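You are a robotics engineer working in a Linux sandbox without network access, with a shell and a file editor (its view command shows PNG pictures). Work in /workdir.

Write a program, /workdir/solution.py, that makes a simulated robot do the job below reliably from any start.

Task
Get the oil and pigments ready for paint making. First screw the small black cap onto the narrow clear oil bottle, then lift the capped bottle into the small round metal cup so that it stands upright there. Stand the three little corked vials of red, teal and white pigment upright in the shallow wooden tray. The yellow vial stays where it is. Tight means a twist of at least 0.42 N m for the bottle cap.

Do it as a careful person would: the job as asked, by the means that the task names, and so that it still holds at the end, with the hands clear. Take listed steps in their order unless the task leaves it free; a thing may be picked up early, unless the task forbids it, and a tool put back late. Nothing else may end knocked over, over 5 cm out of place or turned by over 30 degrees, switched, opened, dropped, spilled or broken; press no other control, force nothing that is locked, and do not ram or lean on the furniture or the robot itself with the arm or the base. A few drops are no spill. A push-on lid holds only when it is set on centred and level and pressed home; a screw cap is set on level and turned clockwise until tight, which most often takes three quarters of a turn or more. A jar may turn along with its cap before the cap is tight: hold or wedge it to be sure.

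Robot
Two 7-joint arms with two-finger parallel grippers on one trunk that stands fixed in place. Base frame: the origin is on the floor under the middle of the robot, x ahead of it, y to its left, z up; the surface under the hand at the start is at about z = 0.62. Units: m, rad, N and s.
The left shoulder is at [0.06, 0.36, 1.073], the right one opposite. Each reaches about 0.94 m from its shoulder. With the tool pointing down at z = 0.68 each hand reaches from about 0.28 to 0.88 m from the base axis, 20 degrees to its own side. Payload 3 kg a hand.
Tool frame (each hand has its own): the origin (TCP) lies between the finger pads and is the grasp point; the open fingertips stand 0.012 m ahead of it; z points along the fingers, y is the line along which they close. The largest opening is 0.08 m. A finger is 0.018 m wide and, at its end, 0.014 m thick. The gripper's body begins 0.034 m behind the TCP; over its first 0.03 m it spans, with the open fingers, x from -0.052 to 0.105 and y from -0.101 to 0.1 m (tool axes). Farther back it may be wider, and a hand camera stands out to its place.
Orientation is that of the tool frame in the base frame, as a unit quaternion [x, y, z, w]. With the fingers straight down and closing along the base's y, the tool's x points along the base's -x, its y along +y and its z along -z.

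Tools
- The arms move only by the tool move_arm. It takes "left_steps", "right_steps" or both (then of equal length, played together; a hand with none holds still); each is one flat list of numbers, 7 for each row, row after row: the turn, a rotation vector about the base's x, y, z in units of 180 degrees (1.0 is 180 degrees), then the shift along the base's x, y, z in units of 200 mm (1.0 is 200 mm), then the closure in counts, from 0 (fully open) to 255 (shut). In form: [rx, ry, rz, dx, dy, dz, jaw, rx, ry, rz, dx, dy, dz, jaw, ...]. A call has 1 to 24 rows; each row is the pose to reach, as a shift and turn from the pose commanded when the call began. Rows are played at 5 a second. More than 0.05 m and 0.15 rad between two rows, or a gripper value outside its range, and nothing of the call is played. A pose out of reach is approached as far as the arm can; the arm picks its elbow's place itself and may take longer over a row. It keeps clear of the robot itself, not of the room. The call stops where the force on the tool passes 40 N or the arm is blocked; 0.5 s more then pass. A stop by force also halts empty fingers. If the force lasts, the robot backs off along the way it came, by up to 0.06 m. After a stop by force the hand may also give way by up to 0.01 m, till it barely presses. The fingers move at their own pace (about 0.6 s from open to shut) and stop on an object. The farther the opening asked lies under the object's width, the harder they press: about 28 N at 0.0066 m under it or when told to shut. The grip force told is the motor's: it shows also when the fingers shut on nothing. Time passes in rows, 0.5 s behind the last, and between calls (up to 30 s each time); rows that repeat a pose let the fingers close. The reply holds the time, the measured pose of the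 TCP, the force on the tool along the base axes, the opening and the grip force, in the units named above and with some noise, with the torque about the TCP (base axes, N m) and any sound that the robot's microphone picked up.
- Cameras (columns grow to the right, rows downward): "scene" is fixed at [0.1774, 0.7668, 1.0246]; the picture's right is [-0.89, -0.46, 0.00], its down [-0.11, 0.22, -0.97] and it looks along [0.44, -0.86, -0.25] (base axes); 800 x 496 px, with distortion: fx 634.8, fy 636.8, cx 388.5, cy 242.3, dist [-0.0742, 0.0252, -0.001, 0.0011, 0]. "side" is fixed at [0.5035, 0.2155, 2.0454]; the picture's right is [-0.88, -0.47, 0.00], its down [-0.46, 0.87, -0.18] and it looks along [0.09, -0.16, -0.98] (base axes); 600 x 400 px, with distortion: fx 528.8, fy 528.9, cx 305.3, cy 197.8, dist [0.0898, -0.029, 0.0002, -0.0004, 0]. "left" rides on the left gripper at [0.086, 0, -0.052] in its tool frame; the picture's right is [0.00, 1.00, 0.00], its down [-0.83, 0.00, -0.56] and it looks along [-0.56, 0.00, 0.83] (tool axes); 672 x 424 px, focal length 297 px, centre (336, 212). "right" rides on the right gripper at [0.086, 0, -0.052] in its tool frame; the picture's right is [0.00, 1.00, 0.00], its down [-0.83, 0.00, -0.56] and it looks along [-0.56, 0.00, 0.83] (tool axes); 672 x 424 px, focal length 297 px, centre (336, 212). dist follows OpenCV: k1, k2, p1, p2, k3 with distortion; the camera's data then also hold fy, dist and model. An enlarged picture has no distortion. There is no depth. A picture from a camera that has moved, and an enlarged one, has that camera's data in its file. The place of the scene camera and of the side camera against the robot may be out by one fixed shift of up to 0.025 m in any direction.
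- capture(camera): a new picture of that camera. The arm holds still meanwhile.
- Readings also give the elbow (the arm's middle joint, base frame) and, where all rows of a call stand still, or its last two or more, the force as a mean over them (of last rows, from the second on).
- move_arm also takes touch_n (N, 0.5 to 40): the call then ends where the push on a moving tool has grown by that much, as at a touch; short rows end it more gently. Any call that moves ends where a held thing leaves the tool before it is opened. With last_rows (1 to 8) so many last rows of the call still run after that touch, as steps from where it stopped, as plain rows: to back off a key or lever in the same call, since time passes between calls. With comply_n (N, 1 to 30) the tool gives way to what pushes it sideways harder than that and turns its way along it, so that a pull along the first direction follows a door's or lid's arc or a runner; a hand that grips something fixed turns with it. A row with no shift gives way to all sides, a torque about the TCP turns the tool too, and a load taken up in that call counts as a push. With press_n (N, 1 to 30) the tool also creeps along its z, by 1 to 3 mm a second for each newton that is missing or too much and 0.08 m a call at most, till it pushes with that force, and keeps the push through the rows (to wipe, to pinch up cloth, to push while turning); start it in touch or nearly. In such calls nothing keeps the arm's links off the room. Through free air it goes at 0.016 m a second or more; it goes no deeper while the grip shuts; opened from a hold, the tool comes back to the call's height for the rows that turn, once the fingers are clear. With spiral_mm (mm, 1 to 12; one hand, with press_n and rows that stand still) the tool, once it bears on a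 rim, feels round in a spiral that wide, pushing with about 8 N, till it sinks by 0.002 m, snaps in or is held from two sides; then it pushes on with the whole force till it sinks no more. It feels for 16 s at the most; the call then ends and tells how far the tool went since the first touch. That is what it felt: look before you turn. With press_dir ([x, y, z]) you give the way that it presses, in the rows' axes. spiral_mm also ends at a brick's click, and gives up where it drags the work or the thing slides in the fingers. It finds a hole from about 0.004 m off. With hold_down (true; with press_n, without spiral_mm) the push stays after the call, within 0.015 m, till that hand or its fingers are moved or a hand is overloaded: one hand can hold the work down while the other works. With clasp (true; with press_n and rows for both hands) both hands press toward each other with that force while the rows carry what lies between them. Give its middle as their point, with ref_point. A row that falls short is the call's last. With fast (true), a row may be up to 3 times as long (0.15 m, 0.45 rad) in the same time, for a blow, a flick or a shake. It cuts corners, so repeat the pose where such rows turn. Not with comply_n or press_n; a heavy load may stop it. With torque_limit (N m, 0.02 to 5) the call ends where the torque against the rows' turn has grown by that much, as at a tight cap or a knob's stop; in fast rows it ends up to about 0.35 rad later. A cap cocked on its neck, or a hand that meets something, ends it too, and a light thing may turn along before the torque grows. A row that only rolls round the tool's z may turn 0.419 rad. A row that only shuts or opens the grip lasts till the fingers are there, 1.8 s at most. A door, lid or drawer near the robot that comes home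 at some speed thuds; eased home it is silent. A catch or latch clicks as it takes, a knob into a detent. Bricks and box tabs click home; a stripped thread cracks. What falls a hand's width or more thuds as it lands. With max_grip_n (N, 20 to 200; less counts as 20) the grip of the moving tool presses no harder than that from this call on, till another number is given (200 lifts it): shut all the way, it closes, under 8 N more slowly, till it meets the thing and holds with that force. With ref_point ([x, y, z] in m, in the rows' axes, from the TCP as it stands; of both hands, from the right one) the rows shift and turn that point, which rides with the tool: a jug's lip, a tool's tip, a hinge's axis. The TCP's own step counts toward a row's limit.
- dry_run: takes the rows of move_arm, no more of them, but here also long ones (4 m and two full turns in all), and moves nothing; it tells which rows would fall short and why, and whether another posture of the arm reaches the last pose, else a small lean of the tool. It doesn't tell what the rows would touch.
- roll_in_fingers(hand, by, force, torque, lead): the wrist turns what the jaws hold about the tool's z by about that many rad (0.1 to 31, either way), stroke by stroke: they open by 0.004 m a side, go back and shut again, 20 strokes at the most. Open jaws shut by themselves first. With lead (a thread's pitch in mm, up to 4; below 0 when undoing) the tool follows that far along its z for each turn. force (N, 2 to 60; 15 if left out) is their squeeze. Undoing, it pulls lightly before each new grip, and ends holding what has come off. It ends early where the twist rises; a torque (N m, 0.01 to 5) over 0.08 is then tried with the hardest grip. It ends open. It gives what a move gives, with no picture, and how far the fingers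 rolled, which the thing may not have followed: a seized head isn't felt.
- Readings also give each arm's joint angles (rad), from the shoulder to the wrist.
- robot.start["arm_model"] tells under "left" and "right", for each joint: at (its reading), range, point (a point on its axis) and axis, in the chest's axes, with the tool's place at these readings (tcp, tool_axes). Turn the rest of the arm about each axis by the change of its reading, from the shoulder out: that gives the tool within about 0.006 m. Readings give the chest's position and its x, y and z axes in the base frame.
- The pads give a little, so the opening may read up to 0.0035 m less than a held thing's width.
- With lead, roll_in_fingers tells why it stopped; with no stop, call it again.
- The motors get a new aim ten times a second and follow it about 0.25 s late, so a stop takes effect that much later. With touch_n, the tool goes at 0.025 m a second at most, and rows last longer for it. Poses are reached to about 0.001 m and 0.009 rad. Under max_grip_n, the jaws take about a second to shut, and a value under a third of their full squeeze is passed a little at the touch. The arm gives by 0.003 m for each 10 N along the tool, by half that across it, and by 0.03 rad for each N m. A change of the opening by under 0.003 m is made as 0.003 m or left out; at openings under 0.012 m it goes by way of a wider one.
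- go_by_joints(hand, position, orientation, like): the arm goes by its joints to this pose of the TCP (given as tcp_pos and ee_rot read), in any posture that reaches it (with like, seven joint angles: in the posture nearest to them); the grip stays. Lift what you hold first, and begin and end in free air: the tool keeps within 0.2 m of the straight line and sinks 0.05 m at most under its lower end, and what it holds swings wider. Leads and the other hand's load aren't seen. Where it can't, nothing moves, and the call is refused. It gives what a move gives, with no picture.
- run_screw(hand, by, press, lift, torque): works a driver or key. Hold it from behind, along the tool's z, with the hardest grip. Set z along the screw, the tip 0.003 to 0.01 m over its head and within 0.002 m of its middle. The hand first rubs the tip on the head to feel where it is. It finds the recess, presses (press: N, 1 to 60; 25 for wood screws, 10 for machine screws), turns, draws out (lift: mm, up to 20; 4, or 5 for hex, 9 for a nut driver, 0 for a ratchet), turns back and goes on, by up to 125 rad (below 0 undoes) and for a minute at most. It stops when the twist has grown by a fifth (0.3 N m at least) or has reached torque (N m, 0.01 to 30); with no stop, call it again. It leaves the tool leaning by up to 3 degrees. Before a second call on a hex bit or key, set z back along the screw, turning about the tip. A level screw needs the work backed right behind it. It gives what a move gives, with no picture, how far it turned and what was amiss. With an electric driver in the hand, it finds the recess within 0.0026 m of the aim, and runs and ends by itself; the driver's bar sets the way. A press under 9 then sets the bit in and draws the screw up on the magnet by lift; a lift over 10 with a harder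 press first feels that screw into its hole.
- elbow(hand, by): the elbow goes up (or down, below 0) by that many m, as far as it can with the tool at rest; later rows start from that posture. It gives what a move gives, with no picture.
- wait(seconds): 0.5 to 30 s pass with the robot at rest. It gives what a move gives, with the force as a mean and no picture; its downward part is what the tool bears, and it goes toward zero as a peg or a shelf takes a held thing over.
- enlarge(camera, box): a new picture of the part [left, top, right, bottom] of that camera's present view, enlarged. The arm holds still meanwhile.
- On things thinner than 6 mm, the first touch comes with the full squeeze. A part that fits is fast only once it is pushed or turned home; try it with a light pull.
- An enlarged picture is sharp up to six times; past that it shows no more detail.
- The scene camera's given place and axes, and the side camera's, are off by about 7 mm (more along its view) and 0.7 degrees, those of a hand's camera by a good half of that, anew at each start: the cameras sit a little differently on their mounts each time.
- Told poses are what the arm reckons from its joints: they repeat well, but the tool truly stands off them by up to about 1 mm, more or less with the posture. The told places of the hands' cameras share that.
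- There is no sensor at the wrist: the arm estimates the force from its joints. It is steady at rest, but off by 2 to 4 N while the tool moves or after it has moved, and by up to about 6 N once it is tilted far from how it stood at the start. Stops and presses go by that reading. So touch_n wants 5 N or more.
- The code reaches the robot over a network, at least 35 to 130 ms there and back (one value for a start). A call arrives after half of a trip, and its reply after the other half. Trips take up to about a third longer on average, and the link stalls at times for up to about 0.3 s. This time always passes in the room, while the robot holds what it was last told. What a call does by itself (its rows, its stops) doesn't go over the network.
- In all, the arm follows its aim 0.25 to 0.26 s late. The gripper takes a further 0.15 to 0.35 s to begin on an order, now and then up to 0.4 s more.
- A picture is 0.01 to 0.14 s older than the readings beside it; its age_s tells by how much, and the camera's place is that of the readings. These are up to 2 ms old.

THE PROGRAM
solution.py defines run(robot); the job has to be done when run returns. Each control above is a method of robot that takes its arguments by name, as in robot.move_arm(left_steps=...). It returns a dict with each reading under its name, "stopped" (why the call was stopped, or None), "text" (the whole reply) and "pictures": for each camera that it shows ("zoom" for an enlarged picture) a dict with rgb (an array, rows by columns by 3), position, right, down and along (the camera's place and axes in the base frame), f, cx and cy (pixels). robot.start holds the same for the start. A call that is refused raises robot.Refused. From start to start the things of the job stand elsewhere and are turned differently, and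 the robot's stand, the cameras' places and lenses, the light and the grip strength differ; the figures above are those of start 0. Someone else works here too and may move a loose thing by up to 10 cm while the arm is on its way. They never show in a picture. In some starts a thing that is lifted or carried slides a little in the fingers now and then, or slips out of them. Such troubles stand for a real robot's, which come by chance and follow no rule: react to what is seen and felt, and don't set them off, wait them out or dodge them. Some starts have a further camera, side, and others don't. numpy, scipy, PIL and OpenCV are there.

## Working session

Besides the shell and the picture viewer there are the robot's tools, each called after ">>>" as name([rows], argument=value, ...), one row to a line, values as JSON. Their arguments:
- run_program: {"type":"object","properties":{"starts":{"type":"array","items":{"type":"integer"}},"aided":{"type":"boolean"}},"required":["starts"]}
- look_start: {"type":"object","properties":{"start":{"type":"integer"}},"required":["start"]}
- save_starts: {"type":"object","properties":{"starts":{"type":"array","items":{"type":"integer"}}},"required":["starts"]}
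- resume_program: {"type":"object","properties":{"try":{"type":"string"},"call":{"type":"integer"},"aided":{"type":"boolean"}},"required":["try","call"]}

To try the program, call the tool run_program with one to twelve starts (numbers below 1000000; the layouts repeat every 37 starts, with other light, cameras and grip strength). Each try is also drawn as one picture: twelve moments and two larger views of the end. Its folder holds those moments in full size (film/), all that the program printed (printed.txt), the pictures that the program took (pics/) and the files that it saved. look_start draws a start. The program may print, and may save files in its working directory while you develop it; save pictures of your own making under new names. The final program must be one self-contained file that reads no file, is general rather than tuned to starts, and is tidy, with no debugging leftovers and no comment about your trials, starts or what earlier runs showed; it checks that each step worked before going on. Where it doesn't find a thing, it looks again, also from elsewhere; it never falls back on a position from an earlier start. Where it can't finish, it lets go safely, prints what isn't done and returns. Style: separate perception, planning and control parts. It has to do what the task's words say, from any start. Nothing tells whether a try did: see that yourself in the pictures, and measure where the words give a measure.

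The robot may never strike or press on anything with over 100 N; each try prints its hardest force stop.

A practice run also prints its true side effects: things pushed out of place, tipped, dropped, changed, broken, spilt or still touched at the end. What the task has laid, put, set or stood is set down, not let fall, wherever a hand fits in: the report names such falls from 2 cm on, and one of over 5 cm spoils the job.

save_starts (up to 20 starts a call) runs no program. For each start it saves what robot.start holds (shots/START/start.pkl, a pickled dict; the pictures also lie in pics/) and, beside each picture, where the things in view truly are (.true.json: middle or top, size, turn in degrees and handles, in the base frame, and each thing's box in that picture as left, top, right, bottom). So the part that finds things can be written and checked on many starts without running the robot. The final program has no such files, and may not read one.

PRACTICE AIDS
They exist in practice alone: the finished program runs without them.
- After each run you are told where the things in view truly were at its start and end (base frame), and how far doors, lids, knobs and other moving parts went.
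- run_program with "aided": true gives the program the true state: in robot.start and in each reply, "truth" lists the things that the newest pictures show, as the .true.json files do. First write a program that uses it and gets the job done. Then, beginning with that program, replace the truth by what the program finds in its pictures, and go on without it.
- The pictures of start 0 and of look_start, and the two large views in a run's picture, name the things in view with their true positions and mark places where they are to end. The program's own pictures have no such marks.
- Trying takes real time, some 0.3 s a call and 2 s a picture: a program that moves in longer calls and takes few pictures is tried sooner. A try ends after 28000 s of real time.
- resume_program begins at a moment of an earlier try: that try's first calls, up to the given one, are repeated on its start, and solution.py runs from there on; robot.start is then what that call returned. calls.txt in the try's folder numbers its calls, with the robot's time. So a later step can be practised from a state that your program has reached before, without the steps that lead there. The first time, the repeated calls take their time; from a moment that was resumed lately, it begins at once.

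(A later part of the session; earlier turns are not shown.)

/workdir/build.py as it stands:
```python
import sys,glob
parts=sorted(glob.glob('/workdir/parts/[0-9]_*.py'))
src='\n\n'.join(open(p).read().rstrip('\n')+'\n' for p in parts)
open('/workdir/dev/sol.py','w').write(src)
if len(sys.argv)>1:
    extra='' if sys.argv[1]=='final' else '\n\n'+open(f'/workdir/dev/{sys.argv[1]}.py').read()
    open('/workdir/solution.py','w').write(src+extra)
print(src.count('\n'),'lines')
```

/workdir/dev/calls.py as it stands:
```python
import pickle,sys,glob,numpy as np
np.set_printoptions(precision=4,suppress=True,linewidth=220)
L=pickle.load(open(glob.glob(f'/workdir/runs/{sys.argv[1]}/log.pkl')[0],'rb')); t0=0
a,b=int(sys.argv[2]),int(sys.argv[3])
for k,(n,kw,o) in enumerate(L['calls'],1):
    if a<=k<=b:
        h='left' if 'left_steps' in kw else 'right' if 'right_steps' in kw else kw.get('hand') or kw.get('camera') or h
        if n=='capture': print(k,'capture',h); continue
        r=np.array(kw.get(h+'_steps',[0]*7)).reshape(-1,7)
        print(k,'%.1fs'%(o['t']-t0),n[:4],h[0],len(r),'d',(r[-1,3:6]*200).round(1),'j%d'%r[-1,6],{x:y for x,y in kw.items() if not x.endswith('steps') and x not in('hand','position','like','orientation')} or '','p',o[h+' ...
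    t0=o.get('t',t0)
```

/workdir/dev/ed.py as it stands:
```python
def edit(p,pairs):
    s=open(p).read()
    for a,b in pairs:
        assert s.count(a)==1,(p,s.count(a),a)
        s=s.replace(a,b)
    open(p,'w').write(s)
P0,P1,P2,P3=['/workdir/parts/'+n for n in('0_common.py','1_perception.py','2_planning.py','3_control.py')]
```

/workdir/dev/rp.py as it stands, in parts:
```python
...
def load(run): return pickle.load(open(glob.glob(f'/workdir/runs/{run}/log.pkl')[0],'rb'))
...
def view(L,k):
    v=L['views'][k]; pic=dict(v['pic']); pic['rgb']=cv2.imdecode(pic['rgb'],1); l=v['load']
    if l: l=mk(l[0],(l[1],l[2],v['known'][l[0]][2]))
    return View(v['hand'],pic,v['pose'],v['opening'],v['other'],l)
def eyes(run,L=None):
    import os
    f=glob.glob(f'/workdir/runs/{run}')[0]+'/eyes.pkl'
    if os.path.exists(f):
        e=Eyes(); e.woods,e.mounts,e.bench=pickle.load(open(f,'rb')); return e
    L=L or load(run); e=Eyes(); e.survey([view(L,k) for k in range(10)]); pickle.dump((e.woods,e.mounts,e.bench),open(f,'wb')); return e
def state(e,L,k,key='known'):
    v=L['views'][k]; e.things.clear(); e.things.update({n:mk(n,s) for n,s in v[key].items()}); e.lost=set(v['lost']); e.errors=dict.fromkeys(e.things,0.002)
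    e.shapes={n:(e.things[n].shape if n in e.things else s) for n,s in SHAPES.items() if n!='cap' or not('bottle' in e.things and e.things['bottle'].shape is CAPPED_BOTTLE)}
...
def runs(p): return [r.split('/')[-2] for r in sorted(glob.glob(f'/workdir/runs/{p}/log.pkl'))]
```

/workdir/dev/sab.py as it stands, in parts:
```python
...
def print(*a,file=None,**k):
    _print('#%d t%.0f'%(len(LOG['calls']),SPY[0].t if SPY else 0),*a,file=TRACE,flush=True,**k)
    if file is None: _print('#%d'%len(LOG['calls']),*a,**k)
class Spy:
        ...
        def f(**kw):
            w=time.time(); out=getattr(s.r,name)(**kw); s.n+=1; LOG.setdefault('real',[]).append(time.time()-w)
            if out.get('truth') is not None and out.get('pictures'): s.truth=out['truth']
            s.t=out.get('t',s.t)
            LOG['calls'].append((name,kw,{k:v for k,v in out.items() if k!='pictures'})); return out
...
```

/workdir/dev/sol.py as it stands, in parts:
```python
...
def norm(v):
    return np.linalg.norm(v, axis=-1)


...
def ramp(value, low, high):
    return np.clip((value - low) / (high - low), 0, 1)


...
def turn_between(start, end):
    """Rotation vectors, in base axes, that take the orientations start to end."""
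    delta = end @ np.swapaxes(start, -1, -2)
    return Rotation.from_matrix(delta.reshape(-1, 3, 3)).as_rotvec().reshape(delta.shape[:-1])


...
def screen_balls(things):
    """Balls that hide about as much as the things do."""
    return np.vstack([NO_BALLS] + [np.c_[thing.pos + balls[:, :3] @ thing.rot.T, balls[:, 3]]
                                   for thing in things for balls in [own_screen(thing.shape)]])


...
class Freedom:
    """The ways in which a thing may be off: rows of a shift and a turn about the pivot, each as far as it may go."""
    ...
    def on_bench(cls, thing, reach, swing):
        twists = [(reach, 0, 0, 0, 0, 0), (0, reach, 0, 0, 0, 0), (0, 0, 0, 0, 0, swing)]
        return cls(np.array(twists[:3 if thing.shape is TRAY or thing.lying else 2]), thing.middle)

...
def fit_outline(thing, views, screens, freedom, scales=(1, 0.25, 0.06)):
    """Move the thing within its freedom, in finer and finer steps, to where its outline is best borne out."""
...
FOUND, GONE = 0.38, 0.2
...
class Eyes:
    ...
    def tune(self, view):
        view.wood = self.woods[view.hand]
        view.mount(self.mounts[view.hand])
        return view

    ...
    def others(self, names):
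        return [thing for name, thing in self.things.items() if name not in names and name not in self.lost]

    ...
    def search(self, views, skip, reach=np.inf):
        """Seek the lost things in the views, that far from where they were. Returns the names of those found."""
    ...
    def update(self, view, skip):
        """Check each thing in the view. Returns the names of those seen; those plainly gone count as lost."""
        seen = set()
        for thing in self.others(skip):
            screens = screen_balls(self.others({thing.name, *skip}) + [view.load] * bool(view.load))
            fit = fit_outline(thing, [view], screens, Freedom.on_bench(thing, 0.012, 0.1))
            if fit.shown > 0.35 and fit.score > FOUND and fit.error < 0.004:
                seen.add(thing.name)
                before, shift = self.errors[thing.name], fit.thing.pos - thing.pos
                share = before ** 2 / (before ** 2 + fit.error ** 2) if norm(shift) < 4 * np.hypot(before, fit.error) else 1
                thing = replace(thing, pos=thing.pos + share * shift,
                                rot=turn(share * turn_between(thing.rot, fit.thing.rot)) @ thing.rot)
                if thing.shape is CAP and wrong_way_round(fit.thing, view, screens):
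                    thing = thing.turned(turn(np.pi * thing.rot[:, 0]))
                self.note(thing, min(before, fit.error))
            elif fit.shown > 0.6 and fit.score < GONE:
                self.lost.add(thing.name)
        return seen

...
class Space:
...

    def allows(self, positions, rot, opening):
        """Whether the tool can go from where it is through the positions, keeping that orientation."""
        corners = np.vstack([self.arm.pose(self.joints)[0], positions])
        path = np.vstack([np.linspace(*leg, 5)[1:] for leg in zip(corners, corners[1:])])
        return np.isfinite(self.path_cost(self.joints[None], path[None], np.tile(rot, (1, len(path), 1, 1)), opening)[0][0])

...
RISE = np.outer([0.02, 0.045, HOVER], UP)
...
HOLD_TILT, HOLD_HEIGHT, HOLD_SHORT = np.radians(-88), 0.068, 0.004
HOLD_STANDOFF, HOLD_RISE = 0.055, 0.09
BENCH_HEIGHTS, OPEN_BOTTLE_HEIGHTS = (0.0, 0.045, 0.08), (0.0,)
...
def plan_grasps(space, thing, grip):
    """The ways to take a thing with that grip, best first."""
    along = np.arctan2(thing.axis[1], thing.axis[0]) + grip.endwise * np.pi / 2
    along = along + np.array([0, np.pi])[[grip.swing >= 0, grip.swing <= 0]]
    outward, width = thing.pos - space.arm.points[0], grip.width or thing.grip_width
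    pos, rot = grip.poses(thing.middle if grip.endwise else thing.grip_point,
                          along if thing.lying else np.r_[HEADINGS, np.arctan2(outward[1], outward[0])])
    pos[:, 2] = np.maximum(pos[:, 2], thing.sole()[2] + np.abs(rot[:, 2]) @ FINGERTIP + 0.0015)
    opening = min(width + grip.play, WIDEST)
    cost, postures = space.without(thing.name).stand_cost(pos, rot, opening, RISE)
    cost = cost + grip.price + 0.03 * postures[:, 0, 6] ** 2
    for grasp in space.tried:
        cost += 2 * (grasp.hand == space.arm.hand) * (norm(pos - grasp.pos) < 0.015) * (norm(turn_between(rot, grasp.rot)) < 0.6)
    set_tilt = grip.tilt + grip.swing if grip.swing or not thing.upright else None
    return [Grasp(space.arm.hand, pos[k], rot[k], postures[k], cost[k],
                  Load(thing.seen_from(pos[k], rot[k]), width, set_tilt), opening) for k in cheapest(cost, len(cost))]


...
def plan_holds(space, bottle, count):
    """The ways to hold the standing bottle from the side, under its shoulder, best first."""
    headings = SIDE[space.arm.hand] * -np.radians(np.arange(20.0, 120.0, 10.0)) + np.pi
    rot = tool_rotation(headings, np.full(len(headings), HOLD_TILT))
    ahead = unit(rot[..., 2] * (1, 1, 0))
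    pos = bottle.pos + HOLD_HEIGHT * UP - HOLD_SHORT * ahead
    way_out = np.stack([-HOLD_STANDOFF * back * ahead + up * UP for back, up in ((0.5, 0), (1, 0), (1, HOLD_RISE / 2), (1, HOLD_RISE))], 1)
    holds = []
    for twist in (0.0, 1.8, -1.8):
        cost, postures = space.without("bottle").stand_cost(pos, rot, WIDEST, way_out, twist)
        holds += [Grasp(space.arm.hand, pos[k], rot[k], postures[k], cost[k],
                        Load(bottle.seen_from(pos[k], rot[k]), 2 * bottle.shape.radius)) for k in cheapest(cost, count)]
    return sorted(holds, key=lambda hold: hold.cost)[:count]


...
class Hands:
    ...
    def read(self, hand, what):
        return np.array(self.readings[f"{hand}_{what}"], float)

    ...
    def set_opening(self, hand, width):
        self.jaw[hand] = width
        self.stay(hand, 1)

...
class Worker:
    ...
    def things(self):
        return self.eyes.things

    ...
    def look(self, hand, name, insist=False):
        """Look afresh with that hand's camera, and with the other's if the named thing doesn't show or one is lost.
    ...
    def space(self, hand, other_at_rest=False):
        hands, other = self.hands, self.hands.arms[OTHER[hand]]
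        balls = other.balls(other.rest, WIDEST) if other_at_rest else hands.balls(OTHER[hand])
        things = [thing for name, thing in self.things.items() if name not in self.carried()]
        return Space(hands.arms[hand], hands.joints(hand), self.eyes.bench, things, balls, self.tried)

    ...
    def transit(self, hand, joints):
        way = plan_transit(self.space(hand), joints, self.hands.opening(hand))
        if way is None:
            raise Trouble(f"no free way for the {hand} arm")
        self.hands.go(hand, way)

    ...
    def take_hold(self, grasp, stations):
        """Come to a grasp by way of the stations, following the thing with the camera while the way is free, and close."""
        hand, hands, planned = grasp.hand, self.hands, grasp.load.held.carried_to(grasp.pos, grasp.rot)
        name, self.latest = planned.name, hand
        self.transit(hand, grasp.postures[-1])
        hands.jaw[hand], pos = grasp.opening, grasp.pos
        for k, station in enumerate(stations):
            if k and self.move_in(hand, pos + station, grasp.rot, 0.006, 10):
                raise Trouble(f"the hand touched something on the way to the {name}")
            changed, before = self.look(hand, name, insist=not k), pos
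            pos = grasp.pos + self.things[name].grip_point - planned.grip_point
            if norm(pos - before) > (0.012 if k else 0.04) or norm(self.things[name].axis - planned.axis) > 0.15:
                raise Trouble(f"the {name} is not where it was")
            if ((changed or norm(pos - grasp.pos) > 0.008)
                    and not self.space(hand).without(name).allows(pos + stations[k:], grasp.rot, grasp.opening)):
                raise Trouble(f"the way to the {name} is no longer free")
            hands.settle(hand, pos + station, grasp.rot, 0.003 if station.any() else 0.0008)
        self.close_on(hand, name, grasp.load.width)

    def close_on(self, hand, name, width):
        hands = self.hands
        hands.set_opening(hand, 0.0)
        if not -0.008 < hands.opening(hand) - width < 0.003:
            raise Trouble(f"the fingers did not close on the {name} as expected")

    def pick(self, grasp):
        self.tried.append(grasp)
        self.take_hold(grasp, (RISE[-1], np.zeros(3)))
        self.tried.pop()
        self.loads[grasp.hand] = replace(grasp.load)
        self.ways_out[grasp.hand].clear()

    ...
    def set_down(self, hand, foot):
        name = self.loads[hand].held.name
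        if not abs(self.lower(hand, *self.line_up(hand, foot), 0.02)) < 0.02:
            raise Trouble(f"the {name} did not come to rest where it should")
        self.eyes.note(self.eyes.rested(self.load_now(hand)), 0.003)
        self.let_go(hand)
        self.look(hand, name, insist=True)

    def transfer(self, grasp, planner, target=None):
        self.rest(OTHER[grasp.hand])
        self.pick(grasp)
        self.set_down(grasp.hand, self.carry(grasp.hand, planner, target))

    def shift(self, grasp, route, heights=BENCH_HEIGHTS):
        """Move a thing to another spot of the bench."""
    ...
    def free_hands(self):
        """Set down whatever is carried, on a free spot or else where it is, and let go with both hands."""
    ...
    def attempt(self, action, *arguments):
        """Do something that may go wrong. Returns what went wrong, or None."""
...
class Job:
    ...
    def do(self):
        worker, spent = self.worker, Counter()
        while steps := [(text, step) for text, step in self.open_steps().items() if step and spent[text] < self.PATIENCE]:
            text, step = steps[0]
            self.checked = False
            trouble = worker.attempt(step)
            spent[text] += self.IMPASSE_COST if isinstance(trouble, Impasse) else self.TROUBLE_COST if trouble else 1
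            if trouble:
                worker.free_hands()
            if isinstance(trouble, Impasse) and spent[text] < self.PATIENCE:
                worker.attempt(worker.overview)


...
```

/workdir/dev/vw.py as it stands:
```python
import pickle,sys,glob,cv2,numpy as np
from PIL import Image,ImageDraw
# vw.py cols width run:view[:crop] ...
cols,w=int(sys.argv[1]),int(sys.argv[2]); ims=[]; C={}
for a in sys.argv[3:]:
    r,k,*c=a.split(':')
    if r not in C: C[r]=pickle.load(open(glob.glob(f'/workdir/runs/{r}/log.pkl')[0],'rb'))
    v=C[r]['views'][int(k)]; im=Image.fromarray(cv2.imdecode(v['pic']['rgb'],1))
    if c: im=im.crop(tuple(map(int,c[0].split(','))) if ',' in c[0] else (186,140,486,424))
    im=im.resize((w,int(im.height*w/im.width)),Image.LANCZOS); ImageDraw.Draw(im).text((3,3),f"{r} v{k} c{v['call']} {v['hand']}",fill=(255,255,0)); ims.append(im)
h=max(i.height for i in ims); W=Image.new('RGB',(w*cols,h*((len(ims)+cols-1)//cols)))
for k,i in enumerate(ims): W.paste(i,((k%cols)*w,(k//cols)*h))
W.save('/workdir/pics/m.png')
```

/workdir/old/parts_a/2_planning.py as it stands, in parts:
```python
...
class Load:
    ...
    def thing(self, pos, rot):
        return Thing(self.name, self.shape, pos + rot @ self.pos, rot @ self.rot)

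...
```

```bash
cd /workdir; head -24 runs/027_start3/trace.txt | cut -c1-170; python3 dev/calls.py 027_start3 30 48 | cut -c1-260; sed -n '/MOV tray/,/#17[0-9]/p' runs/027_start1/trace.txt | cut -c1-170; python3 dev/calls.py 027_start1 122 165 | cut -c1-220; ls runs/027_start3/film
```

```text
#17 t20 pick bottle right tilt15 [0.381 0.235 0.781] c0.8
#27 t62 set_down right [0.382 0.177 0.62 ]
#29 t67    height 0.1
#32 t69 MOV bottle believed off by [0.04  0.024 0.   ]
#32 t69 hold_bottle bottle right tilt-88 [0.42  0.198 0.688] c1.2
#35 t79 Trouble: a move was stopped: stopped (right hand): the force on the tool passed its limit at 46 N (the readings are from after the stop); the commanded pose is no
#38 t85 hold_bottle bottle right tilt-88 [0.42  0.198 0.688] c1.2
#41 t95 Trouble: a move was stopped: stopped (right hand): the force on the tool passed its limit at 48 N (the readings are from after the stop); the commanded pose is no
#44 t101 hold_bottle bottle right tilt-88 [0.42  0.198 0.688] c1.2
#47 t111 Trouble: a move was stopped: stopped (right hand): the force on the tool passed its limit at 48 N (the readings are from after the stop); the commanded pose is n
#50 t117 hold_bottle bottle right tilt-88 [0.42  0.198 0.688] c1.2
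#53 t127 Trouble: a move was stopped: stopped (right hand): the force on the tool passed its limit at 46 N (the readings are from after the stop); the commanded pose is n
#56 t133 hold_bottle bottle right tilt-88 [0.42  0.198 0.688] c1.2
#59 t144 Trouble: a move was stopped: stopped (right hand): the force on the tool passed its limit at 46 N (the readings are from after the stop); the commanded pose is n
#62 t150 hold_bottle bottle right tilt-88 [0.42  0.198 0.688] c1.2
#65 t160 Trouble: a move was stopped: stopped (right hand): the force on the tool passed its limit at 48 N (the readings are from after the stop); the commanded pose is n
#68 t166 hold_bottle bottle right tilt-88 [0.42  0.198 0.688] c1.2
#71 t176 Trouble: a move was stopped: stopped (right hand): the force on the tool passed its limit at 47 N (the readings are from after the stop); the commanded pose is n
#74 t182 hold_bottle bottle right tilt-88 [0.42  0.198 0.688] c1.2
#77 t192 Trouble: a move was stopped: stopped (right hand): the force on the tool passed its limit at 48 N (the readings are from after the stop); the commanded pose is n
#80 t198 hold_bottle bottle right tilt-88 [0.42  0.198 0.688] c1.2
#83 t208 Trouble: a move was stopped: stopped (right hand): the force on the tool passed its limit at 47 N (the readings are from after the stop); the commanded pose is n
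#86 t214 hold_bottle bottle right tilt-88 [0.42  0.198 0.688] c1.2
#89 t223 Trouble: a move was stopped: stopped (right hand): the force on the tool passed its limit at 44 N (the readings are from after the stop); the commanded pose is n
30 1.0s move r 1 d [0. 0. 0.] j128  p [0.3818, 0.1774, 0.7813] F [0.2, -2.1, 1.1] T [-0.01, 0.07, 0.03] op 0.0396 
31 1.6s move r 5 d [ 0.3 -0.3 74.9] j128  p [0.3822, 0.1769, 0.8561] F [1.3, -1.5, -1.4] T [0.0, 0.11, 0.04] op 0.0396 
32 capture right
33 6.2s go_b r 1 d [0 0 0] j0  p [0.402, -0.0144, 1.0023] F [1.9, -3.1, -3.9] T [0.21, 0.28, 0.03] op 0.0396 
34 1.7s go_b r 1 d [0 0 0] j0  p [0.4055, 0.1024, 0.9245] F [1.9, -5.4, -0.8] T [-0.02, 0.15, 0.22] op 0.0396 
35 1.9s go_b r 1 d [0 0 0] j0  p [0.4068, 0.1508, 0.7967] F [1.8, -4.5, -1.8] T [0.17, 0.06, 0.38] op 0.0396 stopped (right hand): the force on the tool passed its limit at 46 N (the r
36 2.1s go_b r 1 d [0 0 0] j0  p [0.4052, 0.0734, 0.9481] F [0.8, -4.4, -3.0] T [0.14, 0.15, 0.14] op 0.0396 
37 2.0s go_b r 1 d [0 0 0] j0  p [0.4093, -0.1106, 1.008] F [1.4, -3.5, -1.3] T [-0.01, 0.18, -0.07] op 0.0396 
38 2.0s go_b r 1 d [0 0 0] j0  p [0.4197, -0.3397, 1.0801] F [0.6, -0.4, -1.4] T [0.06, -0.01, 0.07] op 0.0396 
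39 5.6s go_b r 1 d [0 0 0] j0  p [0.4099, -0.1089, 1.0055] F [3.5, -4.8, -1.1] T [0.24, 0.22, -0.01] op 0.0396 
40 2.0s go_b r 1 d [0 0 0] j0  p [0.4049, 0.0735, 0.9385] F [0.6, -5.2, -0.3] T [-0.17, -0.01, 0.04] op 0.0396 
41 2.2s go_b r 1 d [0 0 0] j0  p [0.4052, 0.1512, 0.7966] F [1.4, -4.8, 1.1] T [0.0, 0.16, 0.39] op 0.0396 stopped (right hand): the force on the tool passed its limit at 48 N (the r
42 2.1s go_b r 1 d [0 0 0] j0  p [0.4038, 0.073, 0.9475] F [2.3, -4.0, -2.7] T [0.13, 0.04, 0.11] op 0.0396 
43 2.0s go_b r 1 d [0 0 0] j0  p [0.4082, -0.1106, 1.0075] F [2.2, -3.8, -2.4] T [0.21, 0.3, -0.01] op 0.0396 
44 2.0s go_b r 1 d [0 0 0] j0  p [0.4201, -0.3405, 1.0797] F [-0.1, -0.6, -1.3] T [-0.01, -0.25, 0.11] op 0.0396 
45 5.6s go_b r 1 d [0 0 0] j0  p [0.4105, -0.1098, 1.0054] F [1.6, -4.0, -0.2] T [-0.04, 0.06, -0.05] op 0.0396 
46 2.0s go_b r 1 d [0 0 0] j0  p [0.4054, 0.0733, 0.9381] F [2.0, -6.6, -0.2] T [-0.22, 0.04, 0.11] op 0.0396 
47 2.2s go_b r 1 d [0 0 0] j0  p [0.4054, 0.151, 0.7966] F [1.4, -3.1, 0.9] T [0.01, 0.15, 0.31] op 0.0396 stopped (right hand): the force on the tool passed its limit at 48 N (the r
48 2.3s go_b r 1 d [0 0 0] j0  p [0.403, 0.0738, 0.9478] F [2.2, -4.3, -2.0] T [-0.06, 0.18, 0.18] op 0.0396 
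#122 t284 MOV tray believed off by [-0.039  0.03   0.   ]
#122 t284 pick teal right tilt-15 [ 0.422 -0.045  0.655] c0.5
#135 t313   v42 lost red
#136 t313 set_down right [ 0.785 -0.074  0.625]
#137 t316    height 24.4
#137 t316 Trouble: the teal did not come to rest where it should
#137 t316 put_aside right
#142 t322 set_down right [ 0.672 -0.078  0.62 ]
#144 t328    height -0.6
#151 t336 overview
#153 t336   v49 lost tray
#153 t336   v49 red found [ 0.859 -0.134  0.654] [0. 0. 1.]
#153 t336   v49 tray found [ 0.857 -0.134  0.635] [0. 0. 1.]
#153 t336 pick teal right tilt15 [ 0.672 -0.079  0.655] c0.5
#162 t359 Trouble: the teal slipped out of the fingers
#166 t365 overview
#168 t365   v53 teal found [ 0.722 -0.074  0.632] [1.   0.03 0.  ]
#170 t370 stand_up 
122 capture right
123 12.9s go_b r 1 d [0 0 0] j0  p [0.7061, -0.2525, 1.0294] F [-0.2, 0.0, -1.8] T [-0.11, 0.09, 0.18] op 0.035 
124 2.1s go_b r 1 d [0 0 0] j0  p [0.4223, -0.0441, 0.8799] F [1.3, -1.7, -0.3] T [-0.1, 0.28, 0.13] op 0.035 
125 1.5s go_b r 1 d [0 0 0] j0  p [0.4224, -0.0442, 0.7299] F [-0.6, 1.9, 1.0] T [-0.18, 0.04, 0.09] op 0.035 
126 capture right
127 3.7s move r 13 d [  0.1  -0.1 -75. ] j114 {'touch_n': 10} p [0.4228, -0.0441, 0.6545] F [-0.5, -0.5, -1.5] T [-0.06, 0.12, 0.24] op 0.0441 
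128 capture right
129 1.7s move r 1 d [0. 0. 0.] j255  p [0.4228, -0.0441, 0.6544] F [-0.3, -0.5, -1.3] T [-0.05, 0.14, 0.26] op 0.0234 
130 1.8s move r 2 d [ 0.  0. 16.] j255  p [0.4225, -0.0444, 0.6704] F [-0.2, -0.9, -1.3] T [0.15, 0.18, -0.05] op 0.0234 
131 3.1s move r 12 d [237.9 -19.2   3.6] j255  p [0.6604, -0.0637, 0.6739] F [-0.5, -0.9, -1.7] T [-0.28, -0.06, -0.03] op 0.0234 
132 capture right
133 capture left
134 2.2s move r 7 d [124.6 -10.1  32.4] j255  p [0.7852, -0.0741, 0.7066] F [1.1, -0.1, -0.5] T [0.06, 0.16, 0.07] op 0.0234 
135 capture right
136 capture left
137 3.7s move r 8 d [ -0.  -0. -37.] j255 {'touch_n': 7} p [0.7852, -0.0732, 0.6844] F [-0.7, 0.8, 0.2] T [-0.13, -0.01, 0.1] op 0.0234 stopped in row 7 (right hand): the force on the tool changed by as much as 
138 1.3s move r 4 d [-0.2 -0.8 50.6] j255  p [0.7848, -0.0743, 0.7359] F [0.3, 2.5, -0.6] T [-0.34, 0.11, -0.09] op 0.0231 
139 2.5s move r 3 d [  0.   0. -35.] j255  p [0.7854, -0.0744, 0.7001] F [-0.4, 0.7, 0.9] T [-0.04, 0.07, 0.0] op 0.0231 
140 1.7s move r 6 d [-113.   -4.    0.] j255  p [0.6718, -0.0785, 0.6996] F [-0.6, 0.3, -1.8] T [0.01, -0.09, -0.01] op 0.0231 
141 capture right
142 capture left
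143 3.2s move r 8 d [  0.   0. -35.] j255 {'touch_n': 7} p [0.6723, -0.0785, 0.6652] F [0.6, 1.5, 0.5] T [-0.15, 0.15, 0.11] op 0.0231 
144 2.6s move r 21 d [  0.   0. -30.] j255 {'touch_n': 5} p [0.672, -0.0785, 0.6544] F [-1.0, 0.7, 1.3] T [0.01, 0.01, 0.15] op 0.0231 stopped in row 10 (right hand): the force on the tool changed by as much as
145 1.2s move r 1 d [0. 0. 0.] j143  p [0.672, -0.0785, 0.6543] F [-0.7, 0.7, 0.9] T [0.01, 0.02, 0.15] op 0.0353 
146 1.7s move r 6 d [-0.   0.5 75.6] j143  p [0.672, -0.078, 0.7302] F [0.7, 0.1, -0.8] T [-0.1, 0.18, -0.11] op 0.0353 
147 capture right
148 capture left
149 2.1s go_b r 1 d [0 0 0] j0  p [0.6729, -0.0784, 0.7999] F [0.3, 0.6, 0.0] T [0.04, 0.0, 0.01] op 0.0353 
150 1.8s go_b r 1 d [0 0 0] j0  p [0.5999, -0.249, 0.9967] F [-2.3, 0.6, -0.6] T [0.0, -0.09, 0.02] op 0.0353 
151 1.8s go_b r 1 d [0 0 0] j0  p [0.4206, -0.3398, 1.0788] F [0.1, 0.2, -0.8] T [0.03, 0.05, -0.13] op 0.0353 
152 capture left
153 capture right
154 11.9s go_b r 1 d [0 0 0] j0  p [0.6716, -0.0787, 0.8797] F [1.5, 1.5, -0.8] T [-0.14, 0.14, -0.01] op 0.0353 
155 1.2s go_b r 1 d [0 0 0] j0  p [0.6716, -0.0794, 0.7303] F [-0.1, 0.8, 0.3] T [-0.13, 0.07, -0.1] op 0.0353 
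156 capture right
157 3.7s move r 13 d [  0.3  -0.1 -75. ] j114 {'touch_n': 10} p [0.6719, -0.0792, 0.6556] F [-0.2, 1.0, -0.5] T [-0.17, 0.07, -0.11] op 0.0441 
158 capture right
159 1.8s move r 1 d [0. 0. 0.] j255  p [0.6719, -0.0793, 0.6554] F [-0.2, 1.0, -0.5] T [-0.15, 0.06, -0.12] op 0.0238 
160 1.7s move r 2 d [ 0.  0. 16.] j255  p [0.6715, -0.0795, 0.6711] F [-0.1, 0.5, -0.1] T [0.06, 0.16, -0.14] op 0.0238 
161 1.1s move r 2 d [27.8 -5.3  5.2] j255  p [0.6995, -0.085, 0.6761] F [1.4, -0.7, -0.1] T [0.06, 0.16, 0.08] op 0.0 stopped in row 2 (right hand): the held thing left the tool; the commanded 
162 1.2s move r 3 d [0. 0. 0.] j255  p [0.6994, -0.0849, 0.6762] F [1.4, -0.7, -0.1] T [0.06, 0.15, 0.09] op 0.0 
163 0.9s move r 1 d [0. 0. 0.] j216  p [0.6995, -0.085, 0.6762] F [1.4, -0.7, -0.1] T [0.07, 0.18, 0.1] op 0.0119 
164 1.5s go_b r 1 d [0 0 0] j0  p [0.6993, -0.086, 0.8265] F [1.3, 1.0, -0.4] T [-0.19, 0.32, 0.0] op 0.0119 
165 2.0s go_b r 1 d [0 0 0] j0  p [0.6032, -0.2368, 1.0076] F [-1.0, 0.8, -1.9] T [-0.17, -0.07, 0.06] op 0.0119 
00_0s.png
01_20s.png
02_64s.png
03_81s.png
04_107s.png
05_131s.png
06_148s.png
07_176s.png
08_210s.png
09_251s.png
10_294s.png
11_334s.png
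```

View /workdir/runs/027_start3/film.png

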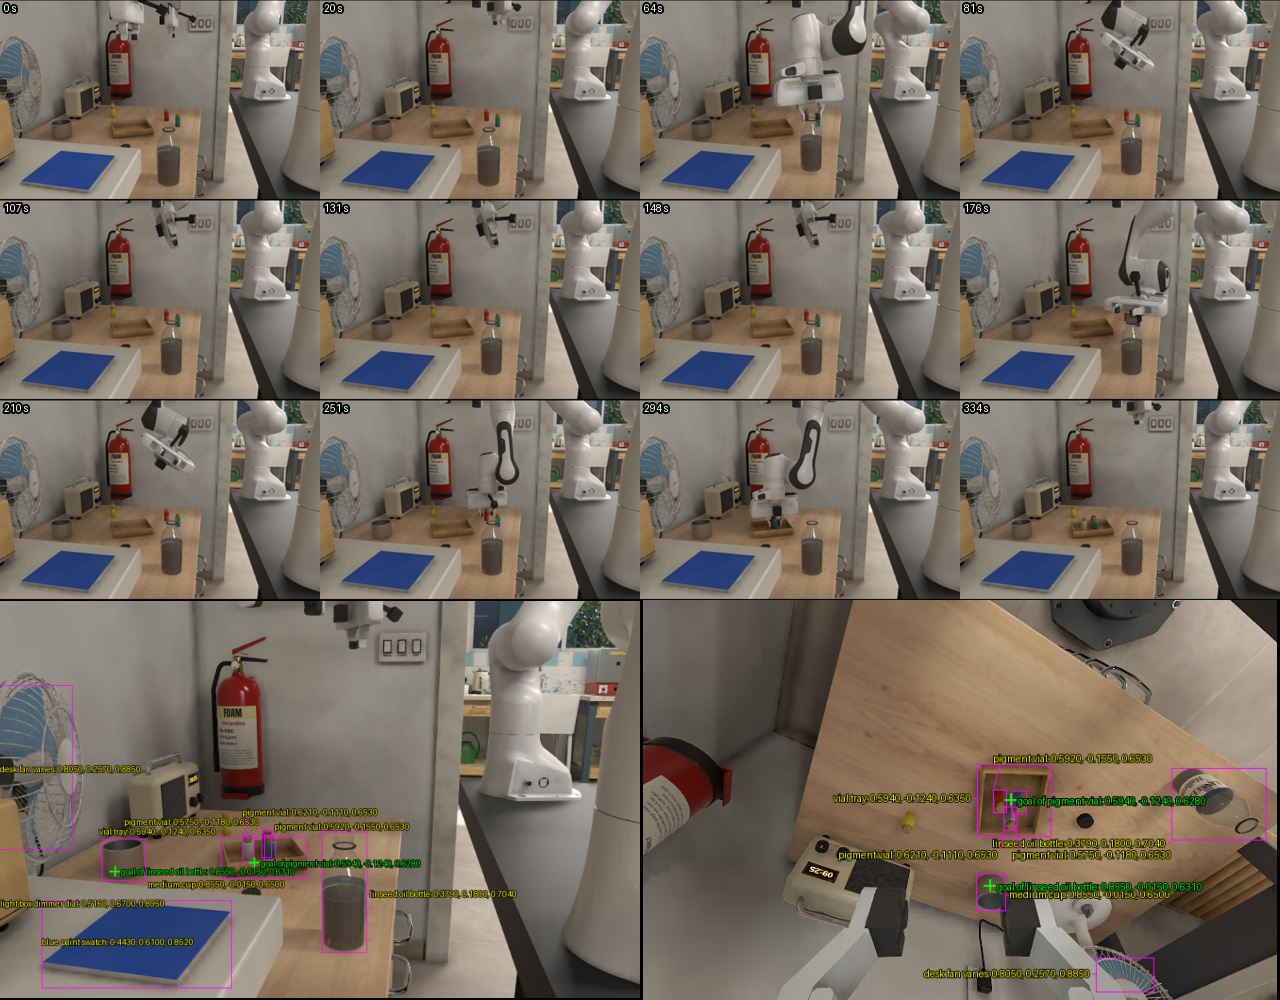

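```bash
cd /workdir/dev && export OMP_NUM_THREADS=1 OPENBLAS_NUM_THREADS=1 && python3 - <<'E'
from rp import *
L=load('027_start1'); e=eyes('027_start1',L)
for k in range(38,50):
    v=e.tune(view(L,k)); state(e,L,k); t=e.things['tray']
    sc=screen_balls(e.others({'tray',*L['views'][k]['carried']})+[v.load]*bool(v.load)); f=fit_outline(t,[v],sc,Freedom.on_bench(t,0.012,0.1))
    e.lost|={'tray'}; w=time.time(); r=e.search([v],L['views'][k]['carried'],0.15)
    print(k,L['views'][k]['call'],v.hand,t.pos,'%.2f %.2f %.4f'%(f.score,f.shown,f.error),f.thing.pos-t.pos,r,e.things['tray'].pos,'%.1fs'%(time.time()-w))
E
cd ..; python3 dev/vw.py 3 600 027_start1:40 027_start1:42 027_start1:43;  grep -c . runs/027_start9/trace.txt; grep -n -B3 -A3 "not to be seen" runs/027_start9/trace.txt | cut -c1-150
```

```text
38 126 right [ 0.822 -0.101  0.62 ] 0.00 0.00 inf [0. 0. 0.] set() [ 0.822 -0.101  0.62 ] 0.1s
39 128 right [ 0.822 -0.101  0.62 ] 0.00 0.00 inf [0. 0. 0.] set() [ 0.822 -0.101  0.62 ] 0.0s
40 132 right [ 0.822 -0.101  0.62 ] 0.01 0.33 0.0278 [-0. -0.  0.] set() [ 0.822 -0.101  0.62 ] 0.0s
41 133 left [ 0.822 -0.101  0.62 ] 0.14 0.45 0.0111 [-0.002 -0.001  0.   ] set() [ 0.822 -0.101  0.62 ] 0.2s
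42 135 right [ 0.822 -0.101  0.62 ] 0.02 0.53 0.0108 [-0.008 -0.014  0.   ] set() [ 0.822 -0.101  0.62 ] 0.3s
43 136 left [ 0.822 -0.101  0.62 ] 0.10 0.38 0.0143 [ 0.001 -0.001  0.   ] set() [ 0.822 -0.101  0.62 ] 0.4s
44 141 right [ 0.822 -0.101  0.62 ] 0.02 0.40 0.0038 [0.001 0.001 0.   ] set() [ 0.822 -0.101  0.62 ] 0.4s
45 142 left [ 0.822 -0.101  0.62 ] 0.14 0.49 0.0100 [-0.001 -0.001  0.   ] set() [ 0.822 -0.101  0.62 ] 0.3s
46 147 right [ 0.822 -0.101  0.62 ] 0.02 0.41 0.0042 [ 0.    -0.001  0.   ] set() [ 0.822 -0.101  0.62 ] 0.4s
47 148 left [ 0.822 -0.101  0.62 ] 0.14 0.48 0.0102 [-0.    -0.001  0.   ] set() [ 0.822 -0.101  0.62 ] 0.3s
48 152 left [ 0.822 -0.101  0.62 ] 0.14 0.48 0.0099 [-0.001 -0.001  0.   ] set() [ 0.822 -0.101  0.62 ] 0.4s
49 153 right [ 0.822 -0.101  0.62 ] 0.14 1.00 0.0057 [ 0. -0.  0.] {'tray', 'red'} [ 0.859 -0.133  0.62 ] 0.4s
52
16-#79 t182 MOV bottle believed off by [-0.021 -0.095  0.   ]
17-#79 t182 pick bottle left tilt45 [0.504 0.181 0.784] c2.0
18-#83 t194   v23 lost bottle
19:#84 t194 Trouble: the bottle is not to be seen where it was
20-#85 t200 overview
21-#86 t200   v25 bottle found [0.522 0.276 0.706] [0. 0. 1.]
22-#87 t200 pick bottle left tilt-60 [0.522 0.276 0.784] c3.0
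--
28-#120 t260 MOV red believed off by [ 0.037 -0.045  0.   ]
29-#123 t269 pick red right tilt-28 [ 0.817 -0.068  0.658] c1.6
30-#127 t276   v39 lost red
31:#128 t276 Trouble: the red is not to be seen where it was
32-#131 t284 overview
33-#133 t284   v42 red found [ 0.781 -0.023  0.648] [0. 0. 1.]
34-#133 t284 pick red right tilt15 [ 0.781 -0.023  0.655] c0.7
```

View /workdir/pics/m.png

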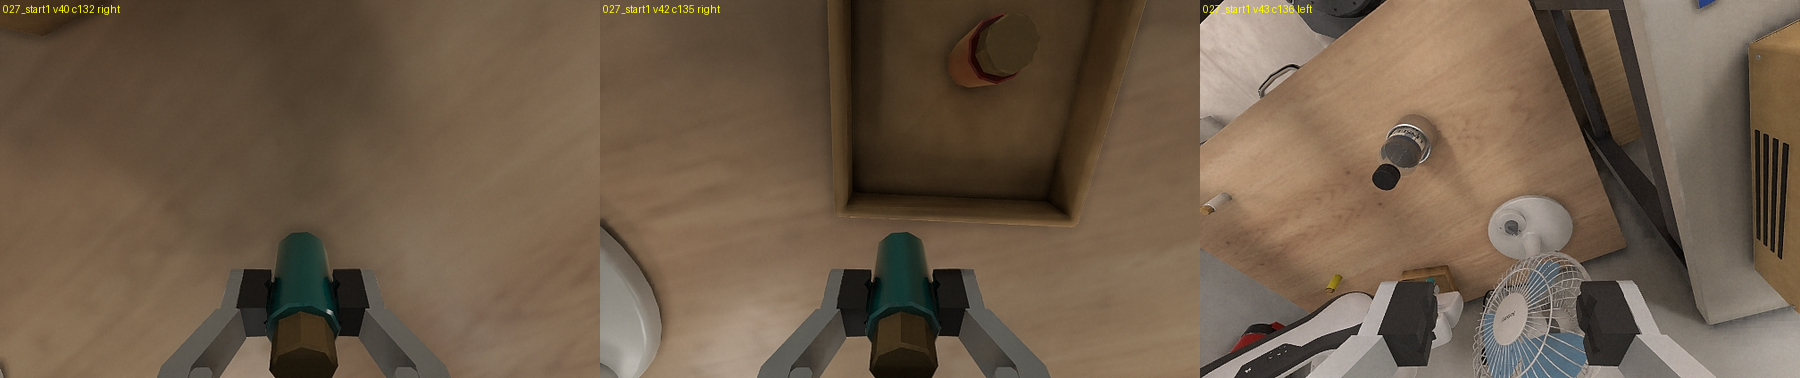

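```bash
cd /workdir/dev && export OMP_NUM_THREADS=1 OPENBLAS_NUM_THREADS=1 && cat > t6.py <<'E'
from rp import *
import re
out=[]
for r in runs(sys.argv[1]):
    L=load(r); e=eyes(r,L); T=open(f'/workdir/runs/{r}/trace.txt').read().splitlines()
    downs=[int(l.split()[0][1:]) for l in T if 'set_down' in l]
    for k in range(10,len(L['views'])):
        V=L['views'][k]; v=e.tune(view(L,k)); state(e,L,k)
        for t in e.others(V['carried']):
            sc=screen_balls(e.others({t.name,*V['carried']})+[v.load]*bool(v.load)); f=fit_outline(t,[v],sc,Freedom.on_bench(t,0.012,0.1))
            out.append((r,k,t.name,f.shown,f.score,f.error,V['call'] in downs,V['load'] and V['load'][0],norm(v.origin-t.middle)))
pickle.dump(out,open(f'/tmp/t6_{sys.argv[2]}.pkl','wb'))
E
(python3 t6.py '023_start10[1-6]' a; python3 t6.py '025_start1[04][35]' c) & python3 t6.py '023_start1[01][7-90-2]' b; wait; python3 - <<'E'
import pickle,glob,numpy as np
R=list({(x[0],x[1],x[2]):x for f in glob.glob('/tmp/t6_*.pkl') for x in pickle.load(open(f,'rb'))}.values())
print(len(R))
for lo,hi in ((.2,.3),(.3,.4),(.4,.5),(.5,.6),(.6,.8),(.8,2)):
    s=np.array([x[4] for x in R if lo<=x[3]<hi]); print(lo,hi,len(s),[(t,int((s<t).sum())) for t in (.03,.06,.1,.15,.2,.38)])
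print([(x[0][4:],x[1],x[2],round(x[3],2),round(x[4],2)) for x in R if .3<x[3] and x[4]<.1])
print('last looks')
for x in R:
    if x[6] and (x[2]=='tray' and x[7]!='bottle' or x[2]=='cup' and x[7]=='bottle') and not(x[3]>.35 and x[4]>.38 and x[5]<.004): print(x[0],x[1],x[2],'%.2f %.2f %.4f %.2f'%(x[3],x[4],x[5],x[8]))
E
```

```text
3573
0.2 0.3 101 [(0.03, 0), (0.06, 0), (0.1, 0), (0.15, 1), (0.2, 2), (0.38, 6)]
0.3 0.4 84 [(0.03, 0), (0.06, 0), (0.1, 1), (0.15, 1), (0.2, 2), (0.38, 4)]
0.4 0.5 102 [(0.03, 0), (0.06, 0), (0.1, 0), (0.15, 0), (0.2, 0), (0.38, 0)]
0.5 0.6 162 [(0.03, 0), (0.06, 0), (0.1, 0), (0.15, 0), (0.2, 1), (0.38, 3)]
0.6 0.8 401 [(0.03, 0), (0.06, 0), (0.1, 0), (0.15, 0), (0.2, 0), (0.38, 2)]
0.8 2 776 [(0.03, 0), (0.06, 0), (0.1, 1), (0.15, 1), (0.2, 2), (0.38, 17)]
[('start105', 14, 'bottle', 0.87, np.float64(0.09)), ('start107', 33, 'cup', 0.36, np.float64(0.08))]
last looks
023_start101 12 cup 0.00 0.00 inf 0.40
023_start101 42 tray 0.50 0.70 0.0049 0.80
023_start102 13 cup 0.00 0.00 inf 0.38
023_start103 17 cup 0.00 0.00 inf 0.35
023_start105 17 cup 0.00 0.00 inf 0.29
023_start108 12 cup 0.00 0.00 inf 0.49
023_start109 12 cup 0.29 0.87 0.0036 0.32
023_start109 37 tray 0.29 0.59 0.0011 0.28
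023_start110 12 cup 0.18 0.67 0.0114 0.58
023_start112 12 cup 0.00 0.00 inf 0.30
025_start103 44 tray 0.33 0.83 0.0014 0.25
```

```bash
cd /workdir && export OMP_NUM_THREADS=1 OPENBLAS_NUM_THREADS=1 && cp -r parts old/parts_e && python3 - <<'E'
import sys; sys.path.insert(0,'/workdir/dev')
from ed import *
edit(P1,[('elif fit.shown > 0.6 and fit.score < GONE:','elif fit.score < GONE * ramp(fit.shown, 0.2, 0.6):')])
edit(P2,[('HOLD_STANDOFF, HOLD_RISE = 0.055, 0.09','HOLD_STANDOFF, HOLD_RISE = 0.055, 0.15'),
('''    for grasp in space.tried:
        cost += 2 * (grasp.hand == space.arm.hand) * (norm(pos - grasp.pos) < 0.015) * (norm(turn_between(rot, grasp.rot)) < 0.6)
''',''),
('cost = cost + grip.price + 0.03 * postures[:, 0, 6] ** 2','cost = cost + grip.price + 0.03 * postures[:, 0, 6] ** 2 + space.repeat_cost(pos, rot)'),
('''    def allows(self,''','''    def repeat_cost(self, pos, rot):
        """Cost of poses that are like those of grasps that failed."""
        return sum(2 * (norm(pos - grasp.pos) < 0.015) * (norm(turn_between(rot, grasp.rot)) < 0.6)
                   for grasp in self.tried if grasp.hand == self.arm.hand)

    def allows(self,'''),
('''way_out, twist)
        holds +=''','''way_out, twist)
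        cost = cost + space.repeat_cost(pos, rot)
        holds +=''')])
edit(P3,[('''        self.transit(hand, grasp.postures[-1])
        hands.jaw[hand], pos = grasp.opening, grasp.pos
''','''        self.tried.append(grasp)
        self.transit(hand, grasp.postures[-1])
        hands.set_opening(hand, grasp.opening)
'''),
('name, self.latest = planned.name, hand','name, pos, self.latest = planned.name, grasp.pos, hand'),
('''        self.close_on(hand, name, grasp.load.width)
''','''        self.close_on(hand, name, grasp.load.width)
        self.tried.pop()
'''),
('''        self.tried.append(grasp)
        self.take_hold(grasp, (RISE[-1], np.zeros(3)))
        self.tried.pop()
''','''        self.take_hold(grasp, (RISE[-1], np.zeros(3)))
'''),
('''        self.pick(grasp)
        self.set_down(''','''        self.pick(grasp)
        if target:
            self.look(grasp.hand, target)
        self.set_down('''),
('''                worker.free_hands()
            if isinstance(trouble, Impasse) and spent[text] < self.PATIENCE:
                worker.attempt(worker.overview)
''','''                worker.free_hands()
            if trouble and spent[text] < self.PATIENCE:
                worker.attempt(worker.overview)
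''')])
E
python3 build.py && cd dev && (python3 t2.py $(seq 0 18) > /tmp/t2a.txt & python3 t2.py $(seq 19 36) > /tmp/t2b.txt; wait); cat /tmp/t2a.txt /tmp/t2b.txt | cut -c1-230
```

```text
2027 lines
Still running in the background as job /tmp/bash_jobs.1000/b02614283ec5 (pid 7699).
```

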